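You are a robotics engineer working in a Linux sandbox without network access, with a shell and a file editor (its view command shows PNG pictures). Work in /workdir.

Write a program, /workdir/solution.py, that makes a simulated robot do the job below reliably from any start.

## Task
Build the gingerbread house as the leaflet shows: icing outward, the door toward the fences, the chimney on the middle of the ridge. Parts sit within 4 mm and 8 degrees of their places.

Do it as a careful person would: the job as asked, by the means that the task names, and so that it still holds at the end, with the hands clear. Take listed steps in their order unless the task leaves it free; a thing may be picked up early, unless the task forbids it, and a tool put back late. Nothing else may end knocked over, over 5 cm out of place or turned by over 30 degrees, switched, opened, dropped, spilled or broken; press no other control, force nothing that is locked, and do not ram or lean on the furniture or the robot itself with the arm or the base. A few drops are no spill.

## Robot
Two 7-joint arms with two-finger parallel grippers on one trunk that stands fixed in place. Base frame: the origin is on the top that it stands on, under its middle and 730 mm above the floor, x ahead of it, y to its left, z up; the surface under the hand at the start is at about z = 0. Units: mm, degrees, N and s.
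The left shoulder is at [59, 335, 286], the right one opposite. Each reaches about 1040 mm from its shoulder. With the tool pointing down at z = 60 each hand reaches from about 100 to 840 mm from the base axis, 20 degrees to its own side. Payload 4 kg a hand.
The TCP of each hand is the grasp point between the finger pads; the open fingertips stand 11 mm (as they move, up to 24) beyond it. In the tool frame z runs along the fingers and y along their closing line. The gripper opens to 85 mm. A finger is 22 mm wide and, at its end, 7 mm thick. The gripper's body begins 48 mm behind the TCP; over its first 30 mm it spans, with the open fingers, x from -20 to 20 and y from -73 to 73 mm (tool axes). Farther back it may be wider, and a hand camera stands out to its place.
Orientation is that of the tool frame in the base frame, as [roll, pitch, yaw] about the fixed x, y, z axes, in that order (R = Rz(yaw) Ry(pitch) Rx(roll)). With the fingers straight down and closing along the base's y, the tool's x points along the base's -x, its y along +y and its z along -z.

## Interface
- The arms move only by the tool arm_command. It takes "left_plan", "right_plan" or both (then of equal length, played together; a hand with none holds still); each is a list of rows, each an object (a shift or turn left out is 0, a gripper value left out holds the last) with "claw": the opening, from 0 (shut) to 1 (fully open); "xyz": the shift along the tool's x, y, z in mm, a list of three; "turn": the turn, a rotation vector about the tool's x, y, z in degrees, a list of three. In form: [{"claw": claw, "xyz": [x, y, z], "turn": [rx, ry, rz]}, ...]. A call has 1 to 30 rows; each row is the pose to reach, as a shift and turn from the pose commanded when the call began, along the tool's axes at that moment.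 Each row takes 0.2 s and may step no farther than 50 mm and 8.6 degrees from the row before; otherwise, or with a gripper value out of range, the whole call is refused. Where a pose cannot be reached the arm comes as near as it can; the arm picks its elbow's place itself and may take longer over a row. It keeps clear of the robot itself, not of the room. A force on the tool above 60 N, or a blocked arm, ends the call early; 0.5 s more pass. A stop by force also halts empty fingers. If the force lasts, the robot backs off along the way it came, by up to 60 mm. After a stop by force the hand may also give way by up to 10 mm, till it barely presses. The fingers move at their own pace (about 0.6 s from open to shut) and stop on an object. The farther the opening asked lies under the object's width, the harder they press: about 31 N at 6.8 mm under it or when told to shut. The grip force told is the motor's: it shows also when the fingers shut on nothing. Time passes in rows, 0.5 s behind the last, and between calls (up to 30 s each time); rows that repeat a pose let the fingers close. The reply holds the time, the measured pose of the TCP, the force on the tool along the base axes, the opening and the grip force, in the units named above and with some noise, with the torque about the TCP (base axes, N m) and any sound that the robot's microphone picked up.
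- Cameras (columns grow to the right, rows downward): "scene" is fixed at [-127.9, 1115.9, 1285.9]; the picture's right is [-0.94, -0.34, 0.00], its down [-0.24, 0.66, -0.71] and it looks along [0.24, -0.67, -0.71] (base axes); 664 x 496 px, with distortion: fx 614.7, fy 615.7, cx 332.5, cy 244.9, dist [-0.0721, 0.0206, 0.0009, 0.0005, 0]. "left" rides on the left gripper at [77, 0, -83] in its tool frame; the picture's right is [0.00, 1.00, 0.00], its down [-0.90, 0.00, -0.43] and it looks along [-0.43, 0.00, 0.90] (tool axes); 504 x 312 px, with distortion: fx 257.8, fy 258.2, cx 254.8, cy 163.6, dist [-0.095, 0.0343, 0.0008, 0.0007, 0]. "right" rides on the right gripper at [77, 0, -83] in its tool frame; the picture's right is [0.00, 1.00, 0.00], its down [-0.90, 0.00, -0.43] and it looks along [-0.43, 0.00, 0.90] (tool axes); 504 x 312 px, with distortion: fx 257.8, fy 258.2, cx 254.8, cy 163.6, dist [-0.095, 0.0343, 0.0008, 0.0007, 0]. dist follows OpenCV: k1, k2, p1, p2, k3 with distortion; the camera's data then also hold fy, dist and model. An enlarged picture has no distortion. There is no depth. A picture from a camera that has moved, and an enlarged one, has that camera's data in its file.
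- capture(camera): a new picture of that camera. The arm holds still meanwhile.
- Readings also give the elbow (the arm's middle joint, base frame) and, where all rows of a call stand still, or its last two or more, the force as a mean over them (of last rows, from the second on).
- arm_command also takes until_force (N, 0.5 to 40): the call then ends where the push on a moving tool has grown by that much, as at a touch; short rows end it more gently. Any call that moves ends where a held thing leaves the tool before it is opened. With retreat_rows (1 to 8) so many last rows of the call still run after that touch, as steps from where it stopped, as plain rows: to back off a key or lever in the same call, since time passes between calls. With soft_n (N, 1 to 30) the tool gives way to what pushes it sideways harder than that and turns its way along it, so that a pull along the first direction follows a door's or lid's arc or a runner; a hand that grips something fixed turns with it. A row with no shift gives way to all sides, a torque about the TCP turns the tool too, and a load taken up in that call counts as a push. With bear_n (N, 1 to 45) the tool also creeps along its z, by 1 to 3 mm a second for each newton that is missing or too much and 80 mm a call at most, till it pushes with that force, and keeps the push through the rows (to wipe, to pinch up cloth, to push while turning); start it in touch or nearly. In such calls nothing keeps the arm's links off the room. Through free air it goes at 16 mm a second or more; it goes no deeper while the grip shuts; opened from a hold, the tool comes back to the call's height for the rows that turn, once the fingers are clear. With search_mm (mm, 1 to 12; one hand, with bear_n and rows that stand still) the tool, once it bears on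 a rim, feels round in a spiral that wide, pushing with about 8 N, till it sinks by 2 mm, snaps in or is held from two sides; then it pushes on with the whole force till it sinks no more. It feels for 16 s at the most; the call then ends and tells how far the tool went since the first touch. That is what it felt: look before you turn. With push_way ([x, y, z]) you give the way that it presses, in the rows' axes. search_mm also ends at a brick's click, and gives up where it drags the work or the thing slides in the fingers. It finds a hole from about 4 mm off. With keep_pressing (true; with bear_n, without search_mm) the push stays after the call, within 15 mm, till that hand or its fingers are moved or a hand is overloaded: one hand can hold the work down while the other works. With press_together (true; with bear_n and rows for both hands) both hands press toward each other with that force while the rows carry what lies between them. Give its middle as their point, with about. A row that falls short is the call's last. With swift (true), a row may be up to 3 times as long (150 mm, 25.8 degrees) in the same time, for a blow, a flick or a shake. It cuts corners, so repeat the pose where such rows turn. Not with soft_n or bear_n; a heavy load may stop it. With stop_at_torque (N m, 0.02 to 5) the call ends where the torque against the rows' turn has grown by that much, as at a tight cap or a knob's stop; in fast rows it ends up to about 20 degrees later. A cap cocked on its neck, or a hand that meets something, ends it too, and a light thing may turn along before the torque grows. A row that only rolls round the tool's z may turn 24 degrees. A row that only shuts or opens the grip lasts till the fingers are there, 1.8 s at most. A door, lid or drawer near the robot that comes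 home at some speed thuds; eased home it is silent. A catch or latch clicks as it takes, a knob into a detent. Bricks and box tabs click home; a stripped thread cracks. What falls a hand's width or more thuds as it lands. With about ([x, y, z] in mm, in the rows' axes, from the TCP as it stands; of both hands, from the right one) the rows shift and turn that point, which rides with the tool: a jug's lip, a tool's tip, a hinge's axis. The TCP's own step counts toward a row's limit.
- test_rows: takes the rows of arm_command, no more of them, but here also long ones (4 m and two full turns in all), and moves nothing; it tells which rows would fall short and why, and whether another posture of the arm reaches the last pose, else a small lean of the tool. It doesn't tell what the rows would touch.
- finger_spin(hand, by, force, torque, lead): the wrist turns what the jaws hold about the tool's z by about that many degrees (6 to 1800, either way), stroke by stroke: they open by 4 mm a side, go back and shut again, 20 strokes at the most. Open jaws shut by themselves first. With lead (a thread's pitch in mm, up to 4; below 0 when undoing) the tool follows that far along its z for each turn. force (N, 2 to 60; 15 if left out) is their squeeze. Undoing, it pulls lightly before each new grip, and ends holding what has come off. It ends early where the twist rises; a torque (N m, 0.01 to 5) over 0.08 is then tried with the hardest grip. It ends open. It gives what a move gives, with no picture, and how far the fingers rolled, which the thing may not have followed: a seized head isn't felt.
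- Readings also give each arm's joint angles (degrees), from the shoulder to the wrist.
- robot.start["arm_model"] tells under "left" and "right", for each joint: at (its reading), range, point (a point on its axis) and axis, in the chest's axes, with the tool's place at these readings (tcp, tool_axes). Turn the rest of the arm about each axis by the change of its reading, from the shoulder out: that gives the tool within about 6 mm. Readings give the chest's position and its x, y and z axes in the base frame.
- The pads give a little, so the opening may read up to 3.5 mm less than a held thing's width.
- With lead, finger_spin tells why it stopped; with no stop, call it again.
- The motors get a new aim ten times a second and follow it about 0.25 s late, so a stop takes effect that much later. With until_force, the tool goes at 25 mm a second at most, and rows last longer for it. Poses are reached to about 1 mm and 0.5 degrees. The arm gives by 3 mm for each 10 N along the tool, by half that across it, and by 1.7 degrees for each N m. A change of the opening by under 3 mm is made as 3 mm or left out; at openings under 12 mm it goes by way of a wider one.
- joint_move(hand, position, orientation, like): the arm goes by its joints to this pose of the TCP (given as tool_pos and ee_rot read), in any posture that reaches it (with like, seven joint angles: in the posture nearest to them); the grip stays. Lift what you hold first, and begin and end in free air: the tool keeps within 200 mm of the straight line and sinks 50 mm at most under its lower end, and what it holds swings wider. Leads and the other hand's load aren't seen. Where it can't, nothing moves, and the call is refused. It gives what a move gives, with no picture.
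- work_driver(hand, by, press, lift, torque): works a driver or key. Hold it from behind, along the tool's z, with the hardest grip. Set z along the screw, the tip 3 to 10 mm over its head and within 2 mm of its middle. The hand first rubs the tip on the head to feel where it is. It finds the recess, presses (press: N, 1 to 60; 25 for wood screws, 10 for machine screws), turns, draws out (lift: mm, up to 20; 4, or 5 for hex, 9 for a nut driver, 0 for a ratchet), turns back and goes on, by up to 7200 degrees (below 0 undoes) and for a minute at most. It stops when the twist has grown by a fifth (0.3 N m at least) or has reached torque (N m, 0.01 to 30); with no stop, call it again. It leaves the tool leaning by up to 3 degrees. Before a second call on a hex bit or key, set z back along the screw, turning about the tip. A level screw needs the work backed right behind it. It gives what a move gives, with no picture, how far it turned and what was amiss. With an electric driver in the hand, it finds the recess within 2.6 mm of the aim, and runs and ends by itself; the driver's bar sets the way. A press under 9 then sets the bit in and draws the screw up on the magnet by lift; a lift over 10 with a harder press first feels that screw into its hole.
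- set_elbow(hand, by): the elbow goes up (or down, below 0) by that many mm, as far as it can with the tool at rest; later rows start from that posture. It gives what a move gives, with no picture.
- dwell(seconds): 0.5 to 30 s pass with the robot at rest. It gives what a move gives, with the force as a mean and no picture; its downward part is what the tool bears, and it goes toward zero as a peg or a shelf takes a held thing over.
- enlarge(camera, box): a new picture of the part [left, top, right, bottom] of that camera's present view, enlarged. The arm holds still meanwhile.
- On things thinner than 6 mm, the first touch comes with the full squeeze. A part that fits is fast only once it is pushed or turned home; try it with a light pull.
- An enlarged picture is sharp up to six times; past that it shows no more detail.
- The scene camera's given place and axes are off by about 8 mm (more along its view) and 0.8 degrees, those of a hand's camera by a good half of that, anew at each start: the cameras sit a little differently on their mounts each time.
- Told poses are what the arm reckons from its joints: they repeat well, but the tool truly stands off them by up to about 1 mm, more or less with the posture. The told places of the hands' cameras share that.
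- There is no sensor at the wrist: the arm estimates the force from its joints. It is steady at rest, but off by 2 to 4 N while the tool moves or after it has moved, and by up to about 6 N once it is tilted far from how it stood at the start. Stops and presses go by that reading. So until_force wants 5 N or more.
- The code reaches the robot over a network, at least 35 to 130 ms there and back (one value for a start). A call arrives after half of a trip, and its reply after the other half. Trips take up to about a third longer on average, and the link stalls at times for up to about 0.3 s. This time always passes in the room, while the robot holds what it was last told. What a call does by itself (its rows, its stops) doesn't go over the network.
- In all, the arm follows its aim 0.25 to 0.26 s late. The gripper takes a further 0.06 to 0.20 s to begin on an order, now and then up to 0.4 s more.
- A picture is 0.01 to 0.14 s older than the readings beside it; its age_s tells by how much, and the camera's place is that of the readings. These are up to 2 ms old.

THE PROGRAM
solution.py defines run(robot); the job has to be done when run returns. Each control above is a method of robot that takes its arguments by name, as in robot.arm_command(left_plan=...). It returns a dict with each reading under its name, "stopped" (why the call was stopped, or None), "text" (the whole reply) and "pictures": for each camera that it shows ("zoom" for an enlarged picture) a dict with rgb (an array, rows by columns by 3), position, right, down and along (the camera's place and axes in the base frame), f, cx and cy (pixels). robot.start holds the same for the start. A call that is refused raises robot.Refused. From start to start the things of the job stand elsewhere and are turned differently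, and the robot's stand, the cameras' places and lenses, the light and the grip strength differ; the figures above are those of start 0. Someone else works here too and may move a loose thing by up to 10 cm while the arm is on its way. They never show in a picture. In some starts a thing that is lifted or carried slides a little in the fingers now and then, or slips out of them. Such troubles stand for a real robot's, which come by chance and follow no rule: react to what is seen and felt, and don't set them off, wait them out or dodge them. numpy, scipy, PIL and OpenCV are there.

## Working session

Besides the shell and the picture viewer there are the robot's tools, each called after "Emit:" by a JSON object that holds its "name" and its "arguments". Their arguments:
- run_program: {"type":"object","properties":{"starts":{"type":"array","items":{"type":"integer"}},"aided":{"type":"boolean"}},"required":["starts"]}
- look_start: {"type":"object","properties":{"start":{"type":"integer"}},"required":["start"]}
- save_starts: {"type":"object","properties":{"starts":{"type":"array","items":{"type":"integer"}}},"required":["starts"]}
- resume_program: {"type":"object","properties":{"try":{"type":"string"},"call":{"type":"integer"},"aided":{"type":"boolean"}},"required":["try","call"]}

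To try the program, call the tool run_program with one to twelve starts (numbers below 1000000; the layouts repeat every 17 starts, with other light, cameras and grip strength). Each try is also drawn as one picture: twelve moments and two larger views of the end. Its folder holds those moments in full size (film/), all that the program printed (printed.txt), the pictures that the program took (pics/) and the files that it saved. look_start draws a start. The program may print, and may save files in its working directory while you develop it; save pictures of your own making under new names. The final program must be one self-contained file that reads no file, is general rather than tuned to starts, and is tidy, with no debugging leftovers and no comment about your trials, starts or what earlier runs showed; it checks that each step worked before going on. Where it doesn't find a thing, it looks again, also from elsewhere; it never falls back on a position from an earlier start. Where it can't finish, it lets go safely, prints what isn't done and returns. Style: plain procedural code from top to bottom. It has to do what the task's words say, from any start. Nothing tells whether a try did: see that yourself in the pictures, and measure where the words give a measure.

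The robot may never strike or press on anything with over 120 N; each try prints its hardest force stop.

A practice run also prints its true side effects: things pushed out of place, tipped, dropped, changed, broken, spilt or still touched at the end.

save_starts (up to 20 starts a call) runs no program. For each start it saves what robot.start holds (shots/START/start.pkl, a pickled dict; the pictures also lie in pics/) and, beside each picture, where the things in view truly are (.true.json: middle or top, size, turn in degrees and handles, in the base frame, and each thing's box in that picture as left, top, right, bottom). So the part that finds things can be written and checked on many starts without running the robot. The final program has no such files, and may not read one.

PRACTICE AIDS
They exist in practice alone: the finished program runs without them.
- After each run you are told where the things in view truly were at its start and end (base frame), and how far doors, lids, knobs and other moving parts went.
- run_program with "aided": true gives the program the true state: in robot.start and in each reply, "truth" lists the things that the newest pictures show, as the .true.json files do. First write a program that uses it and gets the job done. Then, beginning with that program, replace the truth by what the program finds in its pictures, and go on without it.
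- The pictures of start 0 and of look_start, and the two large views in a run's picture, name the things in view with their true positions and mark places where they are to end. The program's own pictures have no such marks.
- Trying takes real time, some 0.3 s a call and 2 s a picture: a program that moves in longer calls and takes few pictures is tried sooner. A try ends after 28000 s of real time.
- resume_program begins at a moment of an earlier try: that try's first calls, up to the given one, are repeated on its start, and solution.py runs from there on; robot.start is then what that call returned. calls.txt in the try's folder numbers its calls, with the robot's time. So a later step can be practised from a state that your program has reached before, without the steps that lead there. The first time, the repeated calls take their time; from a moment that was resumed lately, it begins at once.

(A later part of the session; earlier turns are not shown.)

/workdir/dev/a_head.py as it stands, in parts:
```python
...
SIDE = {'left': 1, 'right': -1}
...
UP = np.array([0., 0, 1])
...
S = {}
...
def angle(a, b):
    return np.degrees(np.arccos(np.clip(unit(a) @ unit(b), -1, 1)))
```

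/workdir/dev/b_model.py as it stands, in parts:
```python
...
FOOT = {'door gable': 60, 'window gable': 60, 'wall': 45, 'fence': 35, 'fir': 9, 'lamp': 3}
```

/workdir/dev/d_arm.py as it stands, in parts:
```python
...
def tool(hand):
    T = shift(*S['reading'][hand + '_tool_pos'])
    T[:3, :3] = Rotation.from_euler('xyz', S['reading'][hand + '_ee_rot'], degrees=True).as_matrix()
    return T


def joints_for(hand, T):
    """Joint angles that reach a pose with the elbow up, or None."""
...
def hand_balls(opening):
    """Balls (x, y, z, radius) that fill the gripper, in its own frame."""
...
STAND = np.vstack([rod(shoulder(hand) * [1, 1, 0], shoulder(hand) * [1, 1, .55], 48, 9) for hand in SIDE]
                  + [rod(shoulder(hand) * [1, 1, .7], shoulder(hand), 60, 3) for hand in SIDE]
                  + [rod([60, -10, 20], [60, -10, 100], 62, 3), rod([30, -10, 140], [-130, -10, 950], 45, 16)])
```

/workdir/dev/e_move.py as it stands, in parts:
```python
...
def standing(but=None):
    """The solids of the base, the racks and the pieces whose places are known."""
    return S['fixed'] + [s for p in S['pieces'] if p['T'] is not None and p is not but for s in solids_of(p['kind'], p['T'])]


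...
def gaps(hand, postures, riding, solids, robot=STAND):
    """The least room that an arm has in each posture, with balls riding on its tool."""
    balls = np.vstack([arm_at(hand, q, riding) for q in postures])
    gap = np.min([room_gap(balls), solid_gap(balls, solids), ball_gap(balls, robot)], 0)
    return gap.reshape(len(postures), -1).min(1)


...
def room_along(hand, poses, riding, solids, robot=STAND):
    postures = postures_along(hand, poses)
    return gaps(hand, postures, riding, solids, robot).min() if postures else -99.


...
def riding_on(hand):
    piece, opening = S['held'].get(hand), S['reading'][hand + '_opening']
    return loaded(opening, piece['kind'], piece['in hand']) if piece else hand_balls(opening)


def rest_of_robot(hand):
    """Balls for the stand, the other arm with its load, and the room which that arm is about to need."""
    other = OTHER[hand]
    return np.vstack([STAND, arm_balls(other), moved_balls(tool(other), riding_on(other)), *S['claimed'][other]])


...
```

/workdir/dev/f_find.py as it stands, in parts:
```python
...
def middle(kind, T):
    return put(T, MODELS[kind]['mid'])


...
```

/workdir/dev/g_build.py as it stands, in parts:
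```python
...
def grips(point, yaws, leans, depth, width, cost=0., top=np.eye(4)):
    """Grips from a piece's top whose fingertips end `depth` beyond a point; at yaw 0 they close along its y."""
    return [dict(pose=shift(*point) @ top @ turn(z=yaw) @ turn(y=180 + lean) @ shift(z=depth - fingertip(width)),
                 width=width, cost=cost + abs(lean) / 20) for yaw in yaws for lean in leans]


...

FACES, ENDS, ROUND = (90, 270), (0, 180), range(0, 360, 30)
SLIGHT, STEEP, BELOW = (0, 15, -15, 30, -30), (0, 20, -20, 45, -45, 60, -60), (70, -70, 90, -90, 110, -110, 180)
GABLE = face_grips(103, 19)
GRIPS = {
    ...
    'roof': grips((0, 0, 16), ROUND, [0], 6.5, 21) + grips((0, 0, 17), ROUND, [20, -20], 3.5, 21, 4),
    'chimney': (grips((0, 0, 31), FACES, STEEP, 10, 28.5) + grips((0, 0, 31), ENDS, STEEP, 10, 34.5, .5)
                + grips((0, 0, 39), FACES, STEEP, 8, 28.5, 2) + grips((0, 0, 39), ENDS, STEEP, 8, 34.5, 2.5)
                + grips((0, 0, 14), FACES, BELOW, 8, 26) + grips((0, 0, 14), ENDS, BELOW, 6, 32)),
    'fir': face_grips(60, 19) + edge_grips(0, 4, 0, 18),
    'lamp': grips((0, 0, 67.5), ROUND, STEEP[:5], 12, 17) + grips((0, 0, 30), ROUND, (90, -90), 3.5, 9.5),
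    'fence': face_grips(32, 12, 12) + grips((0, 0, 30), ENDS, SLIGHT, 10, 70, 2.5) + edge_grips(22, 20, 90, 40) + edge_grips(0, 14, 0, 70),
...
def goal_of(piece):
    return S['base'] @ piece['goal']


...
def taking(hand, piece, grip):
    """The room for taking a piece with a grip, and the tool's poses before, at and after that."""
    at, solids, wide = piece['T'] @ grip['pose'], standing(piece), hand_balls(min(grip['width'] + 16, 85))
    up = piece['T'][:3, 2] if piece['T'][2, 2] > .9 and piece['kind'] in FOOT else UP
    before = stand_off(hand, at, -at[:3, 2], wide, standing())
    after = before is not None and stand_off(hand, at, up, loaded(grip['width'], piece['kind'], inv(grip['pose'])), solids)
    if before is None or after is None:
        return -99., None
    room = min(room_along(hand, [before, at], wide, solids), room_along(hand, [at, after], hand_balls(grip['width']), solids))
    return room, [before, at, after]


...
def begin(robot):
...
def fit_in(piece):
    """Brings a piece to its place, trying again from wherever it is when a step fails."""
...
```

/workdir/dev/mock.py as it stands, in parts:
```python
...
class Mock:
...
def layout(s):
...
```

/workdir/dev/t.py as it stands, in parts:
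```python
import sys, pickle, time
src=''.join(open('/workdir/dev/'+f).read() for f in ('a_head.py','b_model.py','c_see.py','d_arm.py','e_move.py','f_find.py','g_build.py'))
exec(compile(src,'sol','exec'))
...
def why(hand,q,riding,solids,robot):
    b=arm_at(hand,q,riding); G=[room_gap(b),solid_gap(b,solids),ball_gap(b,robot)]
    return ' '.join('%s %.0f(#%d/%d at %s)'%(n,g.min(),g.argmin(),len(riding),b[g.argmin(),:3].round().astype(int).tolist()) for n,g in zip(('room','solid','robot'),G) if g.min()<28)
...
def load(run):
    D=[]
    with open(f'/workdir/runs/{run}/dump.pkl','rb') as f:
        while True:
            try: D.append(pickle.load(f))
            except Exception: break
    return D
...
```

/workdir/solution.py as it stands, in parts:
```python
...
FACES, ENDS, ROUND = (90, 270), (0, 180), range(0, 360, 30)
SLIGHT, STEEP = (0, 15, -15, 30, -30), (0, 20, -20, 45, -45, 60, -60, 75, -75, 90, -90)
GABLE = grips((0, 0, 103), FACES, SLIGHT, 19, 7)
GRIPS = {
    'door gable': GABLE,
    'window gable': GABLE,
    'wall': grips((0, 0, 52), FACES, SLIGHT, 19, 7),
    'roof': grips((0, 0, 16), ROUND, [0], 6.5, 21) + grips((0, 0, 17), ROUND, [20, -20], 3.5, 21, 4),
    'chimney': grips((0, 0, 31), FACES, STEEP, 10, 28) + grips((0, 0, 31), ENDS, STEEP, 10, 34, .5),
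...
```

```bash
cd /workdir/dev && cat > /tmp/d1.py <<'EOF'
__name__='x'
exec(open('/workdir/dev/mock.py').read())
for s in map(int,sys.argv[1:]):
    r=Mock(s); begin(r); layout(s); S['line']=''
    for p in S['pieces'][:6]: p['T']=goal_of(p)
    p=S['pieces'][6]; print(s,middle('chimney',p['T']),'top',p['T'][:3,2],'x',p['T'][:3,0])
    for hand, grip in product(SIDE, GRIPS['chimney']):
        at=p['T']@grip['pose']
        q=joints_for(hand,at)
        if q is None or at[2,2]>0: continue
        wide=hand_balls(grip['width']+16)
        print(hand,'w',grip['width'],'lean %.0f'%angle(grip['pose'][:3,2],-UP),at[:3,2],q.round(),'%.1f'%taking(hand,p,grip)[0],why(hand,q,wide,standing(p),STAND)[:90])
EOF
python3 /tmp/d1.py 5 16 | cut -c1-220; ls shots/5/pics
```

```text
5 [132. 284.  17.] top [-0.71 -0.71  0.  ] x [ 0.71 -0.71  0.  ]
left w 28.5 lean 20 [ 0.66  0.66 -0.34] [119.  70.   0. 127.  19.  54.  -6.] -99.0 room -40(#59/62 at [28, 180, -18]) robot -10(#66/62 at [-109, 27, 410])
left w 34.5 lean 0 [ 0.71  0.71 -0.  ] [120.  86.   0. 112.  16.  73.  85.] -99.0 room -51(#51/62 at [67, 219, -36]) robot 14(#65/62 at [-97, 57, 308])
left w 34.5 lean 20 [ 0.42  0.91 -0.  ] [101.  85.   0. 108.  14.  78.  87.] -99.0 room -51(#51/62 at [91, 202, -36]) robot -75(#66/62 at [-13, -30, 319])
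left w 34.5 lean 20 [ 0.91  0.42 -0.  ] [140.  88.   0. 116.  16.  67.  84.] -99.0 room -51(#51/62 at [50, 243, -36]) robot 10(#59/62 at [-15, 302, 17])
left w 34.5 lean 45 [ 0.  1. -0.] [ 80.  84.   0. 103.  10.  83.  89.] -99.0 room -51(#51/62 at [127, 194, -36]) solid -7(#58/62 at [127, -44, 17]) robot -42(#58/62 at
left w 34.5 lean 60 [-0.26  0.97 -0.  ] [ 68.  84.   0. 101.   8.  85.  89.] -99.0 room -51(#51/62 at [149, 197, -36]) solid -60(#58/62 at [210, -33, 17]) robot 25(#12/62 at
left w 34.5 lean 0 [ 0.71  0.71 -0.  ] [120.  86.   0. 112.  16.  73. -95.] -99.0 room -51(#24/62 at [67, 219, -36]) robot 14(#65/62 at [-97, 57, 308])
left w 34.5 lean 20 [ 0.91  0.42 -0.  ] [140.  88.   0. 116.  16.  67. -96.] -99.0 room -51(#24/62 at [50, 243, -36]) robot 14(#49/62 at [86, 260, 53])
left w 34.5 lean 20 [ 0.42  0.91 -0.  ] [101.  85.   0. 108.  14.  78. -93.] -99.0 room -51(#24/62 at [91, 202, -36]) solid 23(#59/62 at [150, 137, 17]) robot -75(#66/62 at 
left w 28.5 lean 20 [ 0.66  0.66 -0.34] [120.  70.   0. 125.  18.  56.  -5.] -99.0 room -40(#59/62 at [21, 173, -18]) robot -7(#66/62 at [-111, 29, 413])
left w 34.5 lean 0 [ 0.71  0.71 -0.  ] [120.  86.   0. 111.  15.  74.  86.] -99.0 room -51(#51/62 at [60, 212, -36]) robot 17(#65/62 at [-100, 59, 310])
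left w 34.5 lean 20 [ 0.42  0.91 -0.  ] [102.  85.   0. 106.  13.  79.  88.] -99.0 room -51(#51/62 at [85, 195, -36]) robot -73(#66/62 at [-18, -28, 320])
left w 34.5 lean 20 [ 0.91  0.42 -0.  ] [140.  87.   0. 115.  16.  69.  84.] -99.0 room -51(#51/62 at [43, 237, -36]) robot 18(#22/62 at [78, 253, 53])
left w 34.5 lean 45 [ 0.  1. -0.] [ 81.  84.   0. 102.   9.  84.  89.] -99.0 room -51(#51/62 at [121, 187, -36]) solid -2(#58/62 at [121, -51, 17]) robot -47(#57/62 at
left w 34.5 lean 60 [-0.26  0.97 -0.  ] [ 69.  84.   0. 100.   6.  86.  90.] -99.0 room -51(#51/62 at [143, 190, -36]) solid -60(#58/62 at [205, -40, 17]) robot 23(#57/62 at
left w 34.5 lean 0 [ 0.71  0.71 -0.  ] [120.  86.   0. 111.  15.  74. -94.] -99.0 room -51(#24/62 at [60, 212, -36]) robot 17(#65/62 at [-100, 59, 310])
left w 34.5 lean 20 [ 0.91  0.42 -0.  ] [140.  87.   0. 115.  16.  69. -96.] -99.0 room -51(#24/62 at [43, 237, -36]) robot 18(#49/62 at [78, 253, 53])
left w 34.5 lean 20 [ 0.42  0.91 -0.  ] [102.  85.   0. 106.  13.  79. -92.] -99.0 room -51(#24/62 at [85, 195, -36]) solid 21(#59/62 at [144, 130, 17]) robot -73(#66/62 at 
left w 32 lean 70 [-0.42  0.91 -0.  ] [ 57.  84.   0. 100.   8.  86.  90.] -99.0 room -51(#51/62 at [176, 211, -36]) solid -60(#58/62 at [277, -5, 17])
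left w 32 lean 70 [ 0.91 -0.42 -0.  ] [-156.   92.    0.  124.    1.   55.   90.] -99.0 room -51(#51/62 at [59, 328, -36]) robot -65(#53/62 at [55, 330, 1])
left w 32 lean 90 [-0.71  0.71 -0.  ] [41. 84.  0. 98.  4. 89. 90.] -99.0 room -59(#51/62 at [201, 228, -36]) solid -60(#58/62 at [370, 60, 17])
left w 32 lean 70 [ 0.91 -0.42 -0.  ] [-156.   92.    0.  124.    1.   55.  -90.] -99.0 room -51(#24/62 at [59, 328, -36]) robot -65(#26/62 at [55, 330, 1])
left w 32 lean 90 [ 0.71 -0.71 -0.  ] [-128.   91.    0.  123.   -8.   56.  -86.] -99.0 room -138(#67/62 at [-202, 660, 277]) robot -41(#26/62 at [73, 356, 1])
left w 32 lean 110 [ 0.42 -0.91 -0.  ] [-103.   90.    0.  120.  -14.   61.  -83.] -99.0 room -218(#67/62 at [-35, 740, 289]) robot -10(#26/62 at [100, 375, 1])
right w 28.5 lean 45 [ 0.5   0.5  -0.71] [102.  54.   0. 104.  99.  37.  32.] -99.0 room 4(#27/62 at [151, 266, 19]) robot -62(#67/62 at [-10, 1, 536])
right w 28.5 lean 60 [ 0.35  0.35 -0.87] [95. 50.  0. 96. 60. 26. 76.] -99.0 room 2(#27/62 at [151, 266, 17]) robot -20(#68/62 at [26, 19, 514])
right w 28.5 lean 0 [ 0.71  0.71 -0.  ] [113.  84.   0.  97. -68. -90.  -1.] -99.0 room -48(#61/62 at [42, 194, -28]) robot -34(#65/62 at [-63, -41, 320])
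right w 28.5 lean 20 [ 0.66  0.66 -0.34] [111.  69.   0. 106. -67. -68.   5.] -99.0 room -4(#61/62 at [36, 188, 16]) robot -64(#66/62 at [-60, -9, 421])
right w 28.5 lean 45 [ 0.5   0.5  -0.71] [ 102.   54.    0.  104.   99.   37. -148.] -99.0 room 4(#12/62 at [151, 266, 19]) robot -62(#67/62 at [-10, 1, 536])
right w 28.5 lean 60 [ 0.35  0.35 -0.87] [  95.   50.    0.   96.   60.   26. -104.] -99.0 room 2(#12/62 at [151, 266, 17]) robot -20(#68/62 at [26, 19, 514])
right w 34.5 lean 0 [ 0.71  0.71 -0.  ] [113.  84.   0.  97. -68. -90.  89.] -99.0 room -51(#51/62 at [67, 219, -36]) robot -34(#65/62 at [-62, -41, 320])
right w 34.5 lean 20 [ 0.42  0.91 -0.  ] [ 102.   86.    0.  112.  -39. -104.   79.] -99.0 room -51(#51/62 at [91, 202, -36]) robot -88(#65/62 at [-7, -22, 309])
right w 34.5 lean 20 [ 0.91  0.42 -0.  ] [115.  86.   0.  75.  90.  90. -71.] -99.0 room -51(#51/62 at [50, 243, -36]) robot -21(#65/62 at [-76, -46, 307])
right w 34.5 lean 60 [-0.26  0.97 -0.  ] [  63.   86.    0.  110.   43. -102.  101.] -99.0 room -51(#51/62 at [149, 197, -36]) solid -60(#58/62 at [210, -33, 17]) robot 25(#12/62 at
right w 34.5 lean 0 [ 0.71  0.71 -0.  ] [113.  84.   0.  97. -68. -90. -91.] -99.0 room -51(#24/62 at [67, 219, -36]) robot -34(#65/62 at [-62, -41, 320])
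right w 34.5 lean 20 [ 0.91  0.42 -0.  ] [115.  86.   0.  75.  90.  90. 109.] -99.0 room -51(#24/62 at [50, 243, -36]) robot -21(#65/62 at [-76, -46, 307])
right w 34.5 lean 20 [ 0.42  0.91 -0.  ] [ 102.   86.    0.  112.  -39. -104. -101.] -99.0 room -51(#24/62 at [91, 202, -36]) solid 23(#59/62 at [150, 137, 17]) robot -88(#65/62 at 
right w 28.5 lean 45 [ 0.5   0.5  -0.71] [103.  53.   0. 105.  98.  37.  31.] -99.0 room 6(#39/62 at [137, 252, 10]) robot -66(#67/62 at [-15, -2, 539])
right w 28.5 lean 60 [ 0.35  0.35 -0.87] [96. 49.  0. 97. 61. 26. 74.] -99.0 room 8(#12/62 at [99, 288, 11]) robot -26(#68/62 at [22, 16, 517])
right w 28.5 lean 0 [ 0.71  0.71 -0.  ] [114.  84.   0.  98. -69. -91.  -2.] -99.0 room -48(#61/62 at [35, 187, -28]) robot -28(#65/62 at [-69, -44, 320])
right w 28.5 lean 20 [ 0.66  0.66 -0.34] [112.  68.   0. 107. -68. -68.   5.] -99.0 room -4(#61/62 at [29, 181, 16]) robot -58(#66/62 at [-67, -12, 422])
right w 28.5 lean 45 [ 0.5   0.5  -0.71] [ 103.   53.    0.  105.   98.   37. -149.] -99.0 room 6(#27/62 at [100, 289, 10]) robot -66(#67/62 at [-15, -2, 539])
right w 28.5 lean 60 [ 0.35  0.35 -0.87] [  96.   49.    0.   97.   61.   26. -106.] -99.0 room 8(#27/62 at [99, 288, 11]) robot -26(#68/62 at [22, 16, 517])
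right w 34.5 lean 0 [ 0.71  0.71 -0.  ] [114.  84.   0.  98. -69. -91.  89.] -99.0 room -51(#51/62 at [60, 212, -36]) robot -28(#65/62 at [-69, -44, 320])
right w 34.5 lean 20 [ 0.42  0.91 -0.  ] [ 104.   86.    0.  113.  -40. -105.   78.] -99.0 room -51(#51/62 at [85, 195, -36]) robot -83(#65/62 at [-15, -24, 307])
right w 34.5 lean 20 [ 0.91  0.42 -0.  ] [117.  86.   0.  75.  89.  90. -71.] -99.0 room -51(#51/62 at [43, 237, -36]) robot -15(#65/62 at [-81, -48, 307])
right w 34.5 lean 45 [ 1. -0. -0.] [114. 100.   0.  30.  75. 108. -42.] -99.0 room -51(#51/62 at [35, 273, -36]) robot -21(#65/62 at [-65, -45, 234])
right w 34.5 lean 60 [-0.26  0.97 -0.  ] [  63.   86.    0.  112.   43. -103.  102.] -99.0 room -51(#51/62 at [143, 190, -36]) solid -60(#58/62 at [205, -40, 17]) robot 23(#57/62 at
right w 34.5 lean 0 [ 0.71  0.71 -0.  ] [114.  84.   0.  98. -69. -91. -91.] -99.0 room -51(#24/62 at [60, 212, -36]) robot -28(#65/62 at [-69, -44, 320])
right w 34.5 lean 20 [ 0.91  0.42 -0.  ] [117.  86.   0.  75.  89.  90. 109.] -99.0 room -51(#24/62 at [43, 237, -36]) robot -15(#65/62 at [-81, -48, 307])
right w 34.5 lean 20 [ 0.42  0.91 -0.  ] [ 104.   86.    0.  113.  -40. -105. -102.] -99.0 room -51(#24/62 at [85, 195, -36]) solid 21(#59/62 at [144, 130, 17]) robot -83(#65/62 at 
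right w 34.5 lean 45 [ 1.  0. -0.] [114. 100.   0.  30.  75. 108. 138.] -99.0 room -51(#24/62 at [35, 273, -36]) robot -21(#65/62 at [-65, -45, 234])
right w 26 lean 70 [ 0.24  0.24 -0.94] [ 90.  51.   0.  86.  27.  32. 113.] -99.0 room -1(#33/62 at [157, 274, 15]) robot -31(#24/62 at [81, 307, 98])
right w 26 lean 90 [ 0.  0. -1.] [ 83.  58.   0.  63.   0.  58. 142.] -99.0 room -1(#33/62 at [156, 273, 14]) robot -21(#24/62 at [102, 327, 103])
right w 26 lean 110 [-0.24 -0.24 -0.94] [ 77.  76.   0.  25. -11.  95. 148.] -99.0 room -4(#27/62 at [161, 278, 12]) robot 2(#23/62 at [124, 336, 77])
right w 26 lean 70 [ 0.24  0.24 -0.94] [ 90.  51.   0.  86.  27.  32. -67.] -99.0 room -1(#6/62 at [157, 274, 15]) robot -31(#51/62 at [81, 307, 98])
right w 26 lean 90 [-0.  0. -1.] [ 83.  58.   0.  63.  -0.  58. -38.] -99.0 room -1(#6/62 at [156, 273, 14]) robot -21(#51/62 at [102, 327, 103])
right w 26 lean 110 [-0.24 -0.24 -0.94] [ 77.  76.   0.  25. -11.  95. -32.] -99.0 room -4(#12/62 at [161, 278, 12]) robot 2(#50/62 at [124, 336, 77])
right w 32 lean 70 [-0.42  0.91 -0.  ] [ 56.  84.   0. 101.  59. -93.  94.] -99.0 room -51(#51/62 at [176, 211, -36]) solid -60(#58/62 at [277, -5, 17])
right w 32 lean 90 [-0.71  0.71 -0.  ] [  52.   85.    0.   80.  -96.   88. -104.] -99.0 room -59(#51/62 at [201, 228, -36]) solid -60(#58/62 at [370, 60, 17])
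16 [185. 427.  17.] top [-0.91  0.42  0.  ] x [-0.42 -0.91  0.  ]
left w 28.5 lean 20 [ 0.85 -0.4  -0.34] [-124.   72.    0.  131.  -38.   51.   15.] -99.0 room -88(#67/62 at [-167, 660, 416]) robot 27(#51/62 at [85, 416, 46])
left w 34.5 lean 0 [ 0.91 -0.42 -0.  ] [-126.   88.    0.  116.  -31.   69.  102.] -99.0 room -97(#67/62 at [-189, 669, 304])
left w 34.5 lean 20 [ 1.   -0.09 -0.  ] [-148.   92.    0.  123.  -32.   59.  108.] -99.0 room -51(#51/62 at [94, 438, -36]) robot -2(#61/62 at [56, 396, 17])
left w 34.5 lean 20 [ 0.71 -0.71 -0.  ] [-108.   85.    0.  108.  -27.   78.   96.] -99.0 room -156(#67/62 at [-73, 728, 322])
left w 34.5 lean 45 [ 0.34 -0.94 -0.  ] [-89.  84.   0.  99. -21.  87.  91.] -99.0 room -177(#67/62 at [68, 749, 331])
left w 34.5 lean 60 [ 0.09 -1.   -0.  ] [-78.  84.   0.  94. -17.  92.  89.] -99.0 room -176(#58/62 at [150, 751, 17])
left w 34.5 lean 0 [ 0.91 -0.42 -0.  ] [-126.   88.    0.  116.  -31.   69.  -78.] -99.0 room -97(#67/62 at [-189, 669, 304]) robot 10(#59/62 at [37, 407, 17])
left w 34.5 lean 20 [ 0.71 -0.71 -0.  ] [-108.   85.    0.  108.  -27.   78.  -84.] -99.0 room -156(#67/62 at [-73, 728, 322])
left w 34.5 lean 20 [ 1.   -0.09 -0.  ] [-148.   92.    0.  123.  -32.   59.  -72.] -99.0 room -51(#24/62 at [94, 438, -36]) robot -39(#59/62 at [53, 360, 17])
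left w 34.5 lean 45 [ 0.34 -0.94 -0.  ] [-89.  84.   0.  99. -21.  87. -89.] -99.0 room -177(#67/62 at [68, 749, 331])
left w 34.5 lean 60 [ 0.09 -1.   -0.  ] [-78.  84.   0.  94. -17.  92. -91.] -99.0 room -176(#58/62 at [150, 751, 17])
left w 28.5 lean 20 [ 0.85 -0.4  -0.34] [-125.   71.    0.  130.  -36.   52.   13.] -99.0 room -83(#67/62 at [-171, 655, 421])
left w 34.5 lean 0 [ 0.91 -0.42 -0.  ] [-127.   87.    0.  115.  -30.   71.  101.] -99.0 room -93(#67/62 at [-194, 665, 308])
left w 34.5 lean 20 [ 1.   -0.09 -0.  ] [-148.   91.    0.  122.  -31.   61.  106.] -99.0 room -51(#51/62 at [85, 441, -36]) robot 3(#61/62 at [46, 399, 17])
left w 34.5 lean 20 [ 0.71 -0.71 -0.  ] [-110.   85.    0.  107.  -26.   79.   95.] -99.0 room -153(#67/62 at [-80, 725, 324])
left w 34.5 lean 45 [ 0.34 -0.94 -0.  ] [-90.  84.   0.  98. -20.  88.  91.] -99.0 room -177(#67/62 at [60, 749, 331])
left w 34.5 lean 60 [ 0.82  0.57 -0.  ] [152.  99.   0. 131. -11.  41.  98.] -99.0 room -51(#51/62 at [100, 384, -36]) robot -62(#55/62 at [28, 334, 17])
left w 34.5 lean 60 [ 0.09 -1.   -0.  ] [-79.  84.   0.  93. -16.  93.  89.] -99.0 room -182(#58/62 at [143, 757, 17])
left w 34.5 lean 0 [ 0.91 -0.42 -0.  ] [-127.   87.    0.  115.  -30.   71.  -79.] -99.0 room -93(#67/62 at [-194, 665, 308]) robot 17(#59/62 at [28, 411, 17])
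left w 34.5 lean 20 [ 0.71 -0.71 -0.  ] [-110.   85.    0.  107.  -26.   79.  -85.] -99.0 room -153(#67/62 at [-80, 725, 324])
left w 34.5 lean 20 [ 1.   -0.09 -0.  ] [-148.   91.    0.  122.  -31.   61.  -74.] -99.0 room -51(#24/62 at [85, 441, -36]) robot -33(#59/62 at [44, 363, 17])
left w 34.5 lean 45 [ 0.34 -0.94 -0.  ] [-90.  84.   0.  98. -20.  88. -89.] -99.0 room -177(#67/62 at [60, 749, 331])
left w 34.5 lean 60 [ 0.09 -1.   -0.  ] [-79.  84.   0.  93. -16.  93. -91.] -99.0 room -182(#58/62 at [143, 757, 17])
left w 32 lean 70 [-0.09 -1.   -0.  ] [-69.  84.   0.  90. -16.  95.  88.] -99.0 room -173(#58/62 at [222, 748, 17])
left w 32 lean 90 [ 0.42  0.91 -0.  ] [ 91.  96.   0. 128.  31.  51.  69.] -99.0 room -51(#51/62 at [156, 343, -36]) robot -71(#70/62 at [53, 19, 131])
left w 32 lean 70 [-0.09 -1.   -0.  ] [-69.  84.   0.  90. -16.  95. -92.] -99.0 room -173(#58/62 at [222, 748, 17])
left w 32 lean 90 [-0.42 -0.91 -0.  ] [-55.  85.   0.  85. -10. 100. -92.] -99.0 room -223(#58/62 at [332, 719, 17])
left w 32 lean 110 [-0.71 -0.71 -0.  ] [-42.  85.   0.  83.  -3. 103. -91.] -99.0 room -182(#58/62 at [424, 654, 17])
right w 34.5 lean 60 [ 0.82  0.57 -0.  ] [104.  91.   0.  56. 108.  79. -58.] -99.0 room -51(#51/62 at [109, 382, -36]) robot -73(#65/62 at [-18, -24, 281])
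right w 34.5 lean 60 [ 0.82  0.57 -0.  ] [105.  91.   0.  54. 107.  79. -57.] -99.0 room -51(#51/62 at [100, 384, -36]) robot -69(#65/62 at [-22, -25, 279])
right w 32 lean 70 [ 0.71  0.71 -0.  ] [101.  87.   0.  73. -57. -78. 107.] -99.0 room -51(#51/62 at [131, 361, -36]) robot -92(#65/62 at [2, -20, 305])
right w 32 lean 90 [ 0.42  0.91 -0.  ] [ 91.  84.   0.  89. -26. -84.  93.] -99.0 room -51(#51/62 at [156, 343, -36]) robot -52(#59/62 at [68, 346, 17])ls: cannot access 'shots/5/pics': No such file or directory
```

```bash
cd /workdir && python3 - <<'EOF'
import cv2,numpy as np
ims=[]
for s in (0,5,10,16):
    im=cv2.imread(f'shots/{s}/pics/000_scene.png')
    ims.append(cv2.resize(im[230:430,230:480],None,fx=2.4,fy=2.4,interpolation=cv2.INTER_CUBIC))
cv2.imwrite('/tmp/m.png',np.vstack([np.hstack(ims[:2]),np.hstack(ims[2:])]))
EOF
```

```text
(no output)
```

View /tmp/m.png

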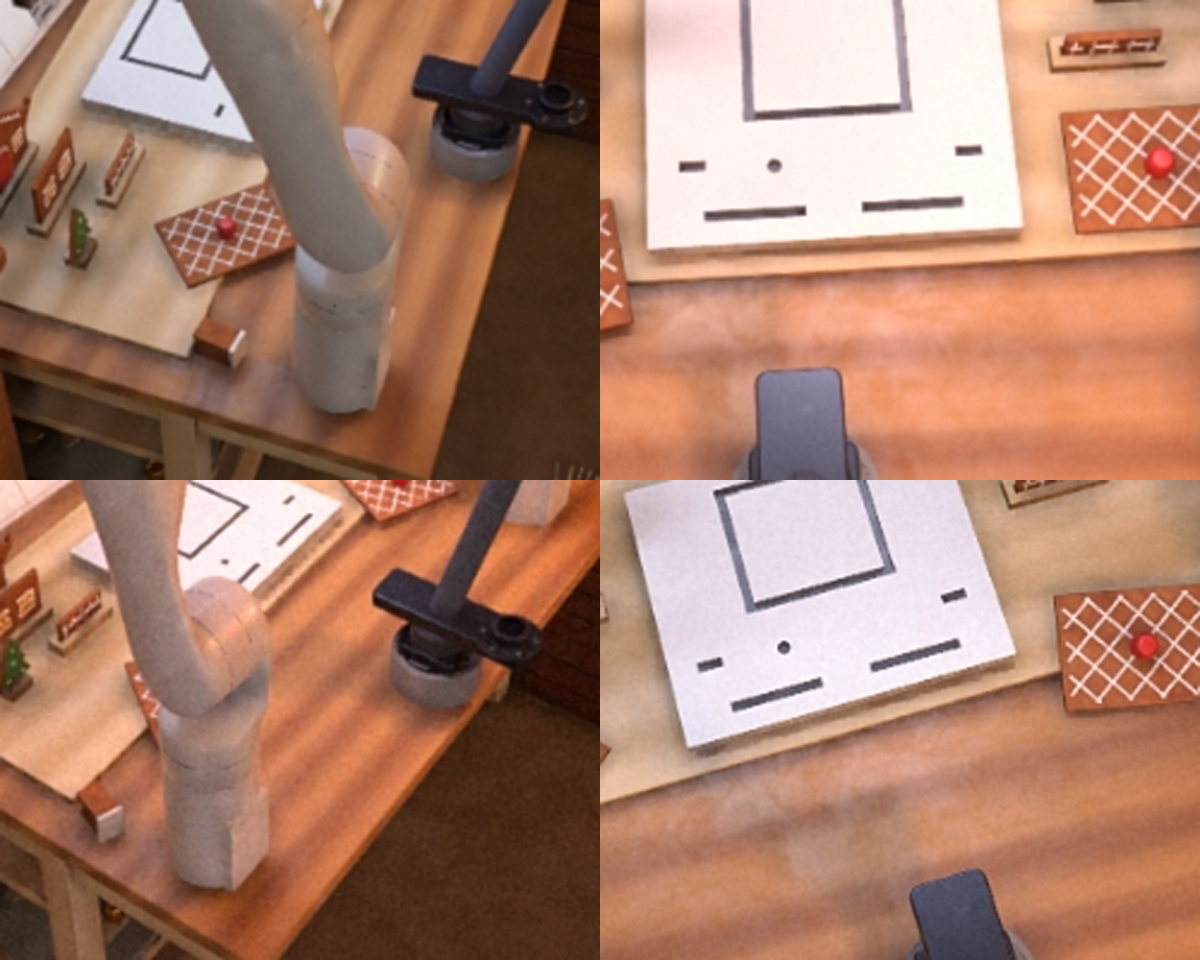

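```bash
cd /workdir/dev && python3 - <<'EOF'
s=open('g_build.py').read()
s=s.replace("SLIGHT, STEEP, BELOW = (0, 15, -15, 30, -30), (0, 20, -20, 45, -45, 60, -60), (70, -70, 90, -90, 110, -110, 180)",
"SLIGHT, STEEP = (0, 15, -15, 30, -30), (0, 20, -20, 45, -45, 60, -60, 75, -75, 90, -90)\nBELOW = (70, -70, 90, -90, 110, -110, 125, -125, 140, -140, 180)")
open('g_build.py','w').write(s)
EOF
cat > /tmp/d1.py <<'EOF'
__name__='x'
exec(open('/workdir/dev/mock.py').read())
import traceback
_gl=go_look
def go_look(hand, point, merit, reaches=(260, 330), rolls=range(0, 360, 45)):
    try: return _gl(hand,point,merit,reaches,rolls)
    except Hitch:
        print('FAIL',hand,point, 'held',list(S['held']), 'claimed',{h:len(c) for h,c in S['claimed'].items()},[f.name for f in traceback.extract_stack()][-5:])
        for h in SIDE: print(h,tool(h)[:3,3],np.round(S['reading'][h+'_joint angles']))
        q=np.array(S['reading'][hand+'_joint angles'])
        scene = riding_on(hand), standing(), rest_of_robot(hand)
        print('now',why(hand,q,*scene))
        raise SystemExit
for s in map(int,sys.argv[1:]):
    r=Mock(s); begin(r); layout(s); S['line']=''; t0=time.time()
    for p in S['pieces'][:6]: p['T']=goal_of(p)
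    try: fit_in(S['pieces'][6])
    except Hitch as h: print(h)
    print(s,S['line'],'cpu %.0f'%(time.time()-t0))
EOF
python3 /tmp/d1.py 0 5 10 16 2>&1| cut -c1-220 | uniq
```

```text
0  chimney l w26 lean125 yaw-8 room1 HANDOVER at [ 250. -170.  182.] w34 lean0/21; cpu 9
chimney: there is no room to take it
giving up at the chimney
5  cpu 24
10  chimney l w28 lean60 yaw-20 room4/13; cpu 3
16  chimney l w26 lean125 yaw-25 room2 HANDOVER at [240.  55. 182.] w34 lean0/21; cpu 14
```

```bash
cd /workdir/dev && cat > /tmp/d2.py <<'EOF'
__name__='x'
exec(open('/workdir/dev/mock.py').read())
for s in map(int,sys.argv[1:]):
    r=Mock(s); begin(r); layout(s); S['line']=''
    for p in S['pieces'][:6]: p['T']=goal_of(p)
    p=S['pieces'][6]; print(s,middle('chimney',p['T']),'top',p['T'][:3,2],'x',p['T'][:3,0])
    for hand, grip in product(SIDE, GRIPS['chimney']):
        at=p['T']@grip['pose']
        q=joints_for(hand,at)
        if q is None or at[2,2]>-.3: continue
        wide=hand_balls(grip['width']+16)
        if gaps(hand,[q],wide,standing(p))[0]<-8: continue
        print(hand,'w',grip['width'],'lean %.0f'%angle(grip['pose'][:3,2],-UP),at[:3,2],q.round(),'%.1f'%taking(hand,p,grip)[0],why(hand,q,wide,standing(p),STAND)[:90])
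EOF
python3 /tmp/d2.py 5 | cut -c1-220
```

```text
5 [132. 284.  17.] top [-0.71 -0.71  0.  ] x [ 0.71 -0.71  0.  ]
right w 26 lean 110 [-0.24 -0.24 -0.94] [ 77.  76.   0.  25. -11.  95. 148.] -99.0 room -4(#27/62 at [161, 278, 12]) robot 2(#23/62 at [124, 336, 77])
right w 26 lean 110 [-0.24 -0.24 -0.94] [ 77.  76.   0.  25. -11.  95. -32.] -99.0 room -4(#12/62 at [161, 278, 12]) robot 2(#50/62 at [124, 336, 77])
```

```bash
cd /workdir/dev && python3 - <<'EOF'
s=open('g_build.py').read()
old=s[s.index("FACES, ENDS, ROUND"):s.index("GABLE = face_grips")]
new='''def chimney_grips(z, leans, depth, cost):
    """Grips on either pair of the chimney's sides; from above they meet its cap, which is wider."""
    cap = 2.5 * (z > 20)
    return grips((0, 0, z), FACES, leans, depth, 26 + cap, cost) + grips((0, 0, z), ENDS, leans, depth, 32 + cap, cost + .5)


FACES, ENDS, ROUND = (90, 270), (0, 180), range(0, 360, 30)
SLIGHT, ABOVE, ASIDE = (0, 15, -15, 30, -30), (0, 20, -20, 45, -45), (60, -60, 75, -75, 90, -90)
BELOW = (90, -90, 110, -110, 130, -130, 150, -150, 180)
'''
s=s.replace(old,new)
old=s[s.index("    'chimney': (grips("):s.index("    'fir': face_grips")]
new='''    'chimney': (chimney_grips(31, ABOVE, 10, 0) + chimney_grips(39, ABOVE, 6, 2) + chimney_grips(31, ASIDE, 4, 0)
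                + chimney_grips(31, ASIDE, -3, 2) + chimney_grips(14, BELOW, 3, 0) + chimney_grips(14, BELOW, -5, 2)),
'''
s=s.replace(old,new)
s=s.replace("STEEP[:5]","ABOVE")
s=s.replace('''    up = piece['T'][:3, 2] if piece['T'][2, 2] > .9 and piece['kind'] in FOOT else UP
''','''    if room_along(hand, [at], wide, solids) < 0:
        return -99., None
    up = piece['T'][:3, 2] if piece['T'][2, 2] > .9 and piece['kind'] in FOOT else UP
''')
open('g_build.py','w').write(s)
EOF
python3 /tmp/d1.py 0 5 10 16 2>&1| cut -c1-220 | uniq; python3 /tmp/d2.py 5 | cut -c1-200 | head -12
```

```text
0  chimney r w26 lean110 yaw-8 room7 HANDOVER at [ 250. -137.  197.] w28 lean0/28; cpu 7
chimney: there is no room to take it
giving up at the chimney
5  cpu 7
10  chimney l w28 lean60 yaw-20 room9/16; cpu 1
chimney: there is no room to take it
giving up at the chimney
16  cpu 5
5 [132. 284.  17.] top [-0.71 -0.71  0.  ] x [ 0.71 -0.71  0.  ]
right w 26.0 lean 110 [-0.24 -0.24 -0.94] [ 77.  77.   0.  24. -11.  97. 148.] -99.0 room 1(#27/62 at [162, 279, 17]) robot 4(#23/62 at [125, 337, 82])
right w 26.0 lean 110 [-0.24 -0.24 -0.94] [ 77.  77.   0.  24. -11.  97. -32.] -99.0 room 1(#12/62 at [162, 279, 17]) robot 4(#50/62 at [125, 337, 82])
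right w 26.0 lean 110 [-0.24 -0.24 -0.94] [ 77.  77.   0.  22. -11.  98. 148.] -99.0 room 9(#27/62 at [164, 281, 24]) robot 6(#23/62 at [127, 339, 89])
right w 26.0 lean 110 [-0.24 -0.24 -0.94] [ 77.  77.   0.  22. -11.  98. -32.] -99.0 room 9(#12/62 at [164, 281, 24]) robot 6(#50/62 at [127, 339, 89])
```

```bash
cd /workdir/dev && cat > /tmp/d2.py <<'EOF'
__name__='x'
exec(open('/workdir/dev/mock.py').read())
for s in map(int,sys.argv[1:]):
    r=Mock(s); begin(r); layout(s); S['line']=''
    for p in S['pieces'][:6]: p['T']=goal_of(p)
    p=S['pieces'][6]; print(s,middle('chimney',p['T']),'top',p['T'][:3,2],'x',p['T'][:3,0])
    for hand, lean in product(SIDE, range(100,165,10)):
      for grip in grips((0,0,14),FACES,(lean,-lean),-5,26):
        at=p['T']@grip['pose']
        if at[2,2]>0: continue
        q=joints_for(hand,at)
        if q is None: continue
        wide=hand_balls(grip['width']+16)
        print(hand,lean,q.round(),'%.1f'%taking(hand,p,grip)[0],why(hand,q,wide,standing(p),STAND)[:100])
EOF
python3 /tmp/d2.py 5 16 | cut -c1-200
```

```text
5 [132. 284.  17.] top [-0.71 -0.71  0.  ] x [ 0.71 -0.71  0.  ]
left 140 [-29.  52.   0. 134. -18.  44.   2.] -99.0 room -64(#67/62 at [350, 489, 547]) robot 15(#27/62 at [124, 310, 29])
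left 150 [-30.  60.   0. 126. -16.  54.   2.] -99.0 room -95(#67/62 at [373, 514, 498]) robot 16(#27/62 at [125, 312, 29])
left 160 [-31.  68.   0. 118. -14.  64.   2.] -99.0 room -119(#67/62 at [393, 533, 445]) robot 17(#27/62 at [126, 313, 28])
right 100 [ 80.  65.   0.  47.  -6.  77. 147.] -99.0 room 10(#27/62 at [163, 280, 26]) robot -8(#24/62 at [114, 340, 114])
right 100 [ 80.  65.   0.  47.  -6.  77. -33.] -99.0 room 10(#12/62 at [163, 280, 26]) robot -8(#51/62 at [114, 340, 114])
right 110 [ 77.  77.   0.  22. -11.  98. 148.] -99.0 room 9(#27/62 at [164, 281, 24]) robot 6(#23/62 at [127, 339, 89])
right 110 [ 77.  77.   0.  22. -11.  98. -32.] -99.0 room 9(#12/62 at [164, 281, 24]) robot 6(#50/62 at [127, 339, 89])
16 [185. 427.  17.] top [-0.91  0.42  0.  ] x [-0.42 -0.91  0.  ]
left 120 [ -4.  37.   0. 137.  25.  36.   5.] 6.9 room 9(#12/62 at [194, 396, 22]) solid 19(#59/62 at [318, 365, 93])
left 130 [ -0.  44.   0. 129.  22.  46.   4.] -11.2 room 9(#12/62 at [194, 395, 20]) solid 4(#59/62 at [328, 360, 68])
left 140 [  3.  52.   0. 121.  21.  56.   3.] -99.0 room 6(#13/62 at [199, 393, 22]) solid -2(#59/62 at [334, 358, 41])
left 150 [  4.  60.   0. 114.  19.  66.   3.] -99.0 room -20(#59/62 at [336, 357, 14]) solid -20(#55/62 at [341, 354, 111])
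left 160 [  6.  68.   0. 106.  19.  76.   2.] -99.0 room -47(#59/62 at [333, 358, -13]) solid -46(#55/62 at [354, 348, 81])
```

```bash
cd /workdir && python3 - <<'EOF'
import cv2,numpy as np
ims=[]
for s in (1,2,5,7,8,11,12,14,16):
    im=cv2.imread(f'shots/{s}/pics/000_scene.png')
    im=cv2.resize(im,(500,374),interpolation=cv2.INTER_AREA); cv2.putText(im,str(s),(5,25),0,.9,(0,255,0),2); ims.append(im)
cv2.imwrite('/tmp/m.png',np.vstack([np.hstack(ims[i:i+3]) for i in (0,3,6)]))
EOF
```

```text
(no output)
```

View /tmp/m.png

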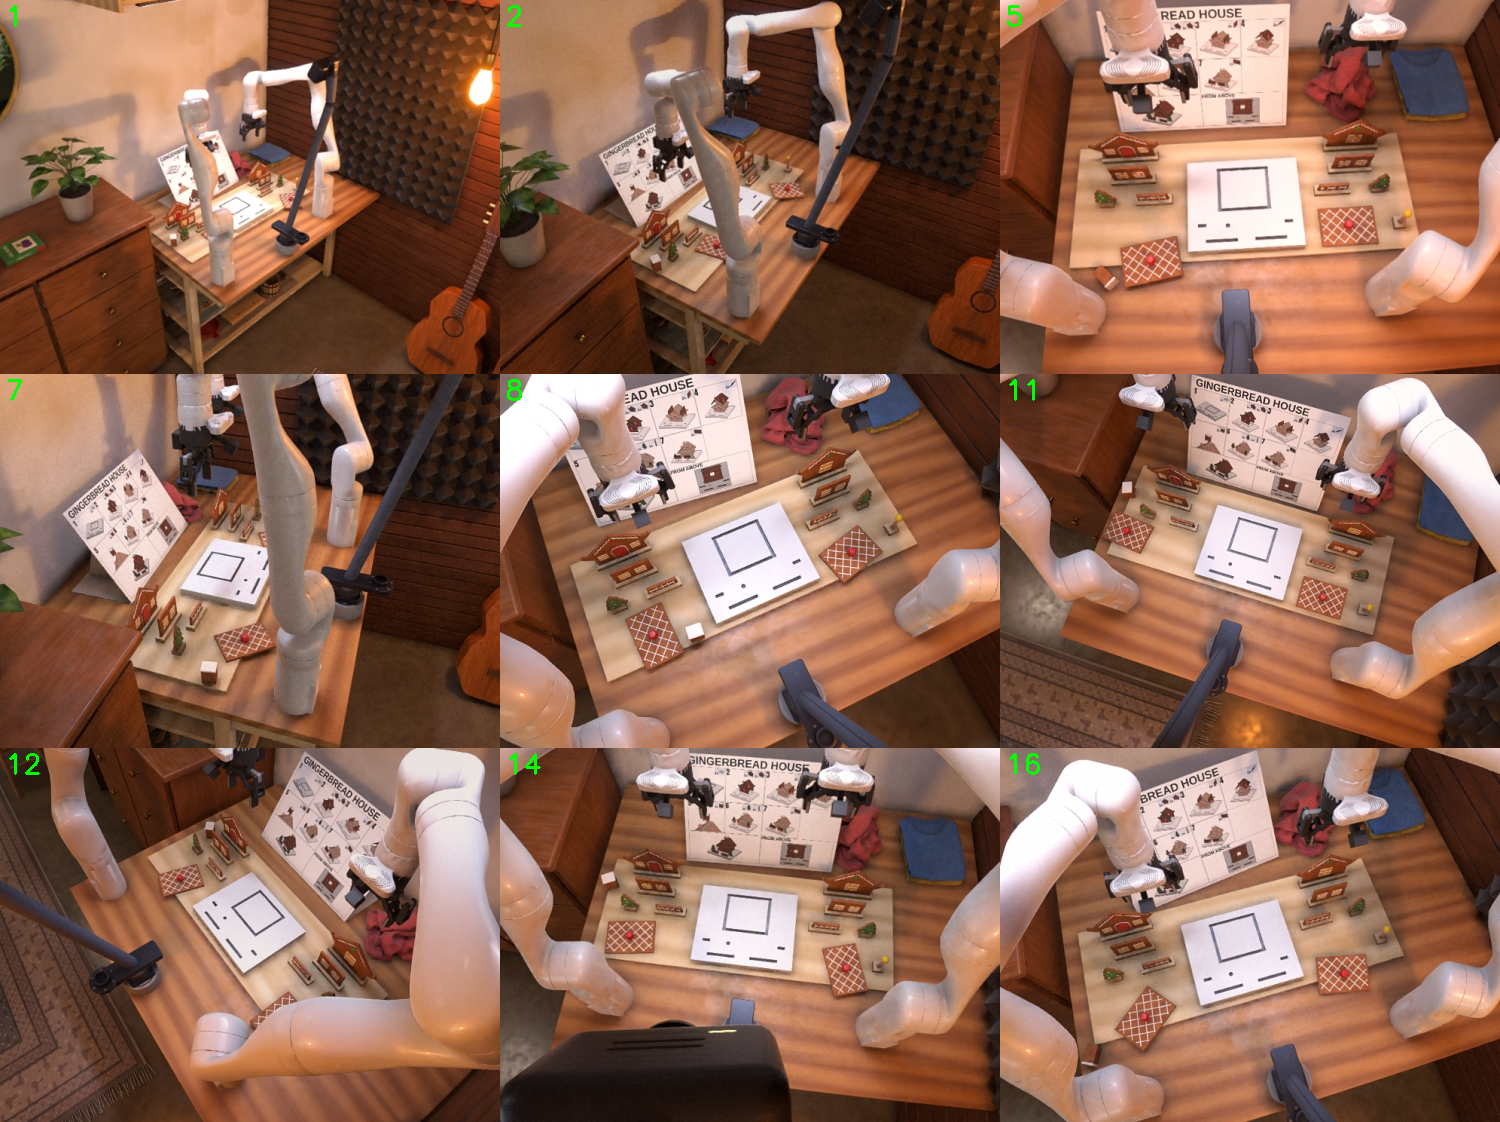

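```bash
cd /workdir && python3 - <<'EOF'
import cv2,numpy as np
ims=[]
for s,(x0,y0) in ((0,(0,200)),(1,(0,130)),(2,(0,170)),(7,(0,190))):
    im=cv2.imread(f'shots/{s}/pics/000_scene.png')[y0:y0+280,x0:x0+280]
    im=cv2.resize(im,None,fx=2,fy=2,interpolation=cv2.INTER_CUBIC); cv2.putText(im,str(s),(5,25),0,.9,(0,255,0),2); ims.append(im)
cv2.imwrite('/tmp/m.png',np.vstack([np.hstack(ims[:2]),np.hstack(ims[2:])]))
EOF
```

```text
(no output)
```

View /tmp/m.png

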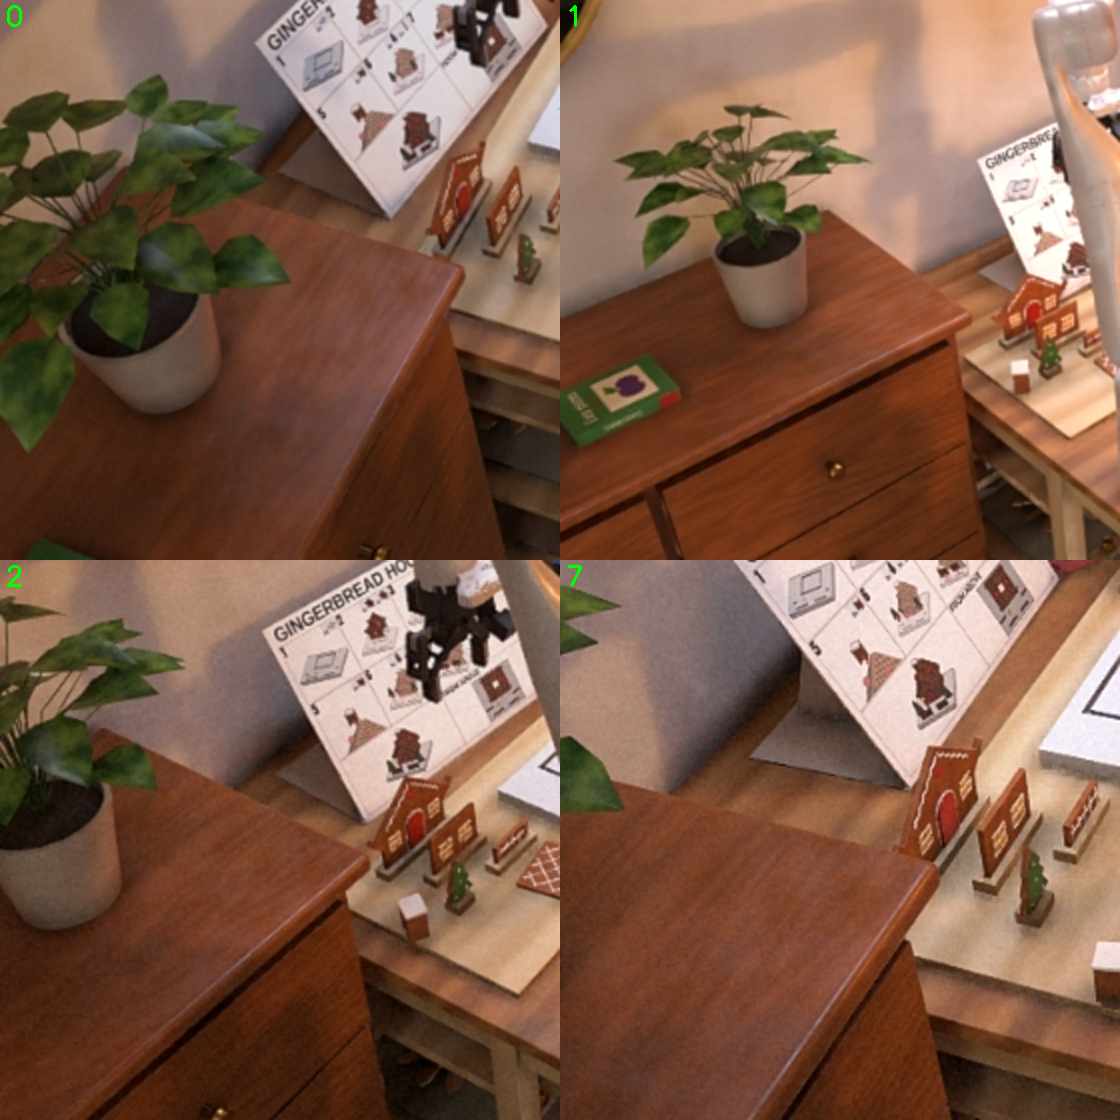

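```bash
cd /workdir && python3 - <<'EOF'
import cv2,numpy as np,pickle
off={0:(0,200,0,0),1:(0,130,560,0),2:(0,170,0,560),7:(0,190,560,560)}
def ray(s,u,v):
    p=pickle.load(open(f'shots/{s}/start.pkl','rb'))['pictures']['scene']; x0,y0,a,b=off[s]
    K=np.array([[p['f'],0,p['cx']],[0,p.get('fy',p['f']),p['cy']],[0,0,1]])
    n=cv2.undistortPoints(np.array([[[x0+(u-a)/2,y0+(v-b)/2]]],float),K,np.array(p['dist'],float))[0,0]
    d=np.array(p['right'])*n[0]+np.array(p['down'])*n[1]+np.array(p['along']); return np.array(p['position']),d/np.linalg.norm(d)
def tri(name,obs):
    A=np.zeros((3,3));b=np.zeros(3);R=[ray(*o) for o in obs]
    for o,d in R: M=np.eye(3)-np.outer(d,d);A+=M;b+=M@o
    x=np.linalg.solve(A,b); print(name,(x-[332,-30,0]).round(),[round(np.linalg.norm(np.cross(x-o,d))) for o,d in R])
tri('corner',[(0,462,268),(1,970,318),(2,366,860),(7,938,868)])
tri('pot foot',[(0,150,385),(1,772,312),(2,62,905)])
tri('leaf near',[(0,290,282),(1,820,232),(2,160,786),(7,624,810)])
tri('leaf far',[(0,263,180),(1,872,160),(2,185,665),(7,620,605)])
tri('back corner',[(1,828,210),(2,100,728)])
EOF
```

```text
corner [ 26. 467. 206.] [9, 15, 16, 12]
pot foot [273. 691. 189.] [5, 11, 14]
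leaf near [ 54. 670. 437.] [3, 11, 11, 8]
leaf far [116. 571. 479.] [29, 27, 16, 12]
back corner [704. 359.  52.] [4, 4]
```

```bash
cd /workdir && python3 - <<'EOF'
import cv2,numpy as np,pickle
# draw the supposed dresser top edge (base-relative) in several scene pictures
ims=[]
base={5:(282,-30),11:(282,20),14:(282,20),16:(332,20)}
for s in (3,4,6,9,10,11,12,13,14,15,5,7):
    p=pickle.load(open(f'shots/{s}/start.pkl','rb'))['pictures']['scene']; im=np.ascontiguousarray(p['rgb'][...,::-1])
    K=np.array([[p['f'],0,p['cx']],[0,p.get('fy',p['f']),p['cy']],[0,0,1]]); R=np.array([p['right'],p['down'],p['along']])
    b=np.array([*base.get(s,(332,-30)),0])
    def pr(P): return cv2.projectPoints((np.array(P,float)+b-p['position'])@R.T,np.zeros(3),np.zeros(3),K,np.array(p['dist'],float))[0][:,0]
    c=pr([[26,467,206]])[0]; z=2.; 
    M=np.array([[z,0,190-c[0]*z],[0,z,190-c[1]*z]]); im=cv2.warpAffine(im,M,(380,380),flags=cv2.INTER_CUBIC)
    for L in ([[26,600,206],[26,467,206],[300,467,206]],[[-125,400,12],[175,400,12]]):
        cv2.polylines(im,[(pr(L)*z+M[:,2]).round().astype(np.int32)],False,(0,255,0),1)
    cv2.putText(im,str(s),(5,25),0,.9,(0,255,0),2); ims.append(im)
cv2.imwrite('/tmp/m.png',np.vstack([np.hstack(ims[i:i+4]) for i in (0,4,8)]))
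EOF
```

```text
(no output)
```

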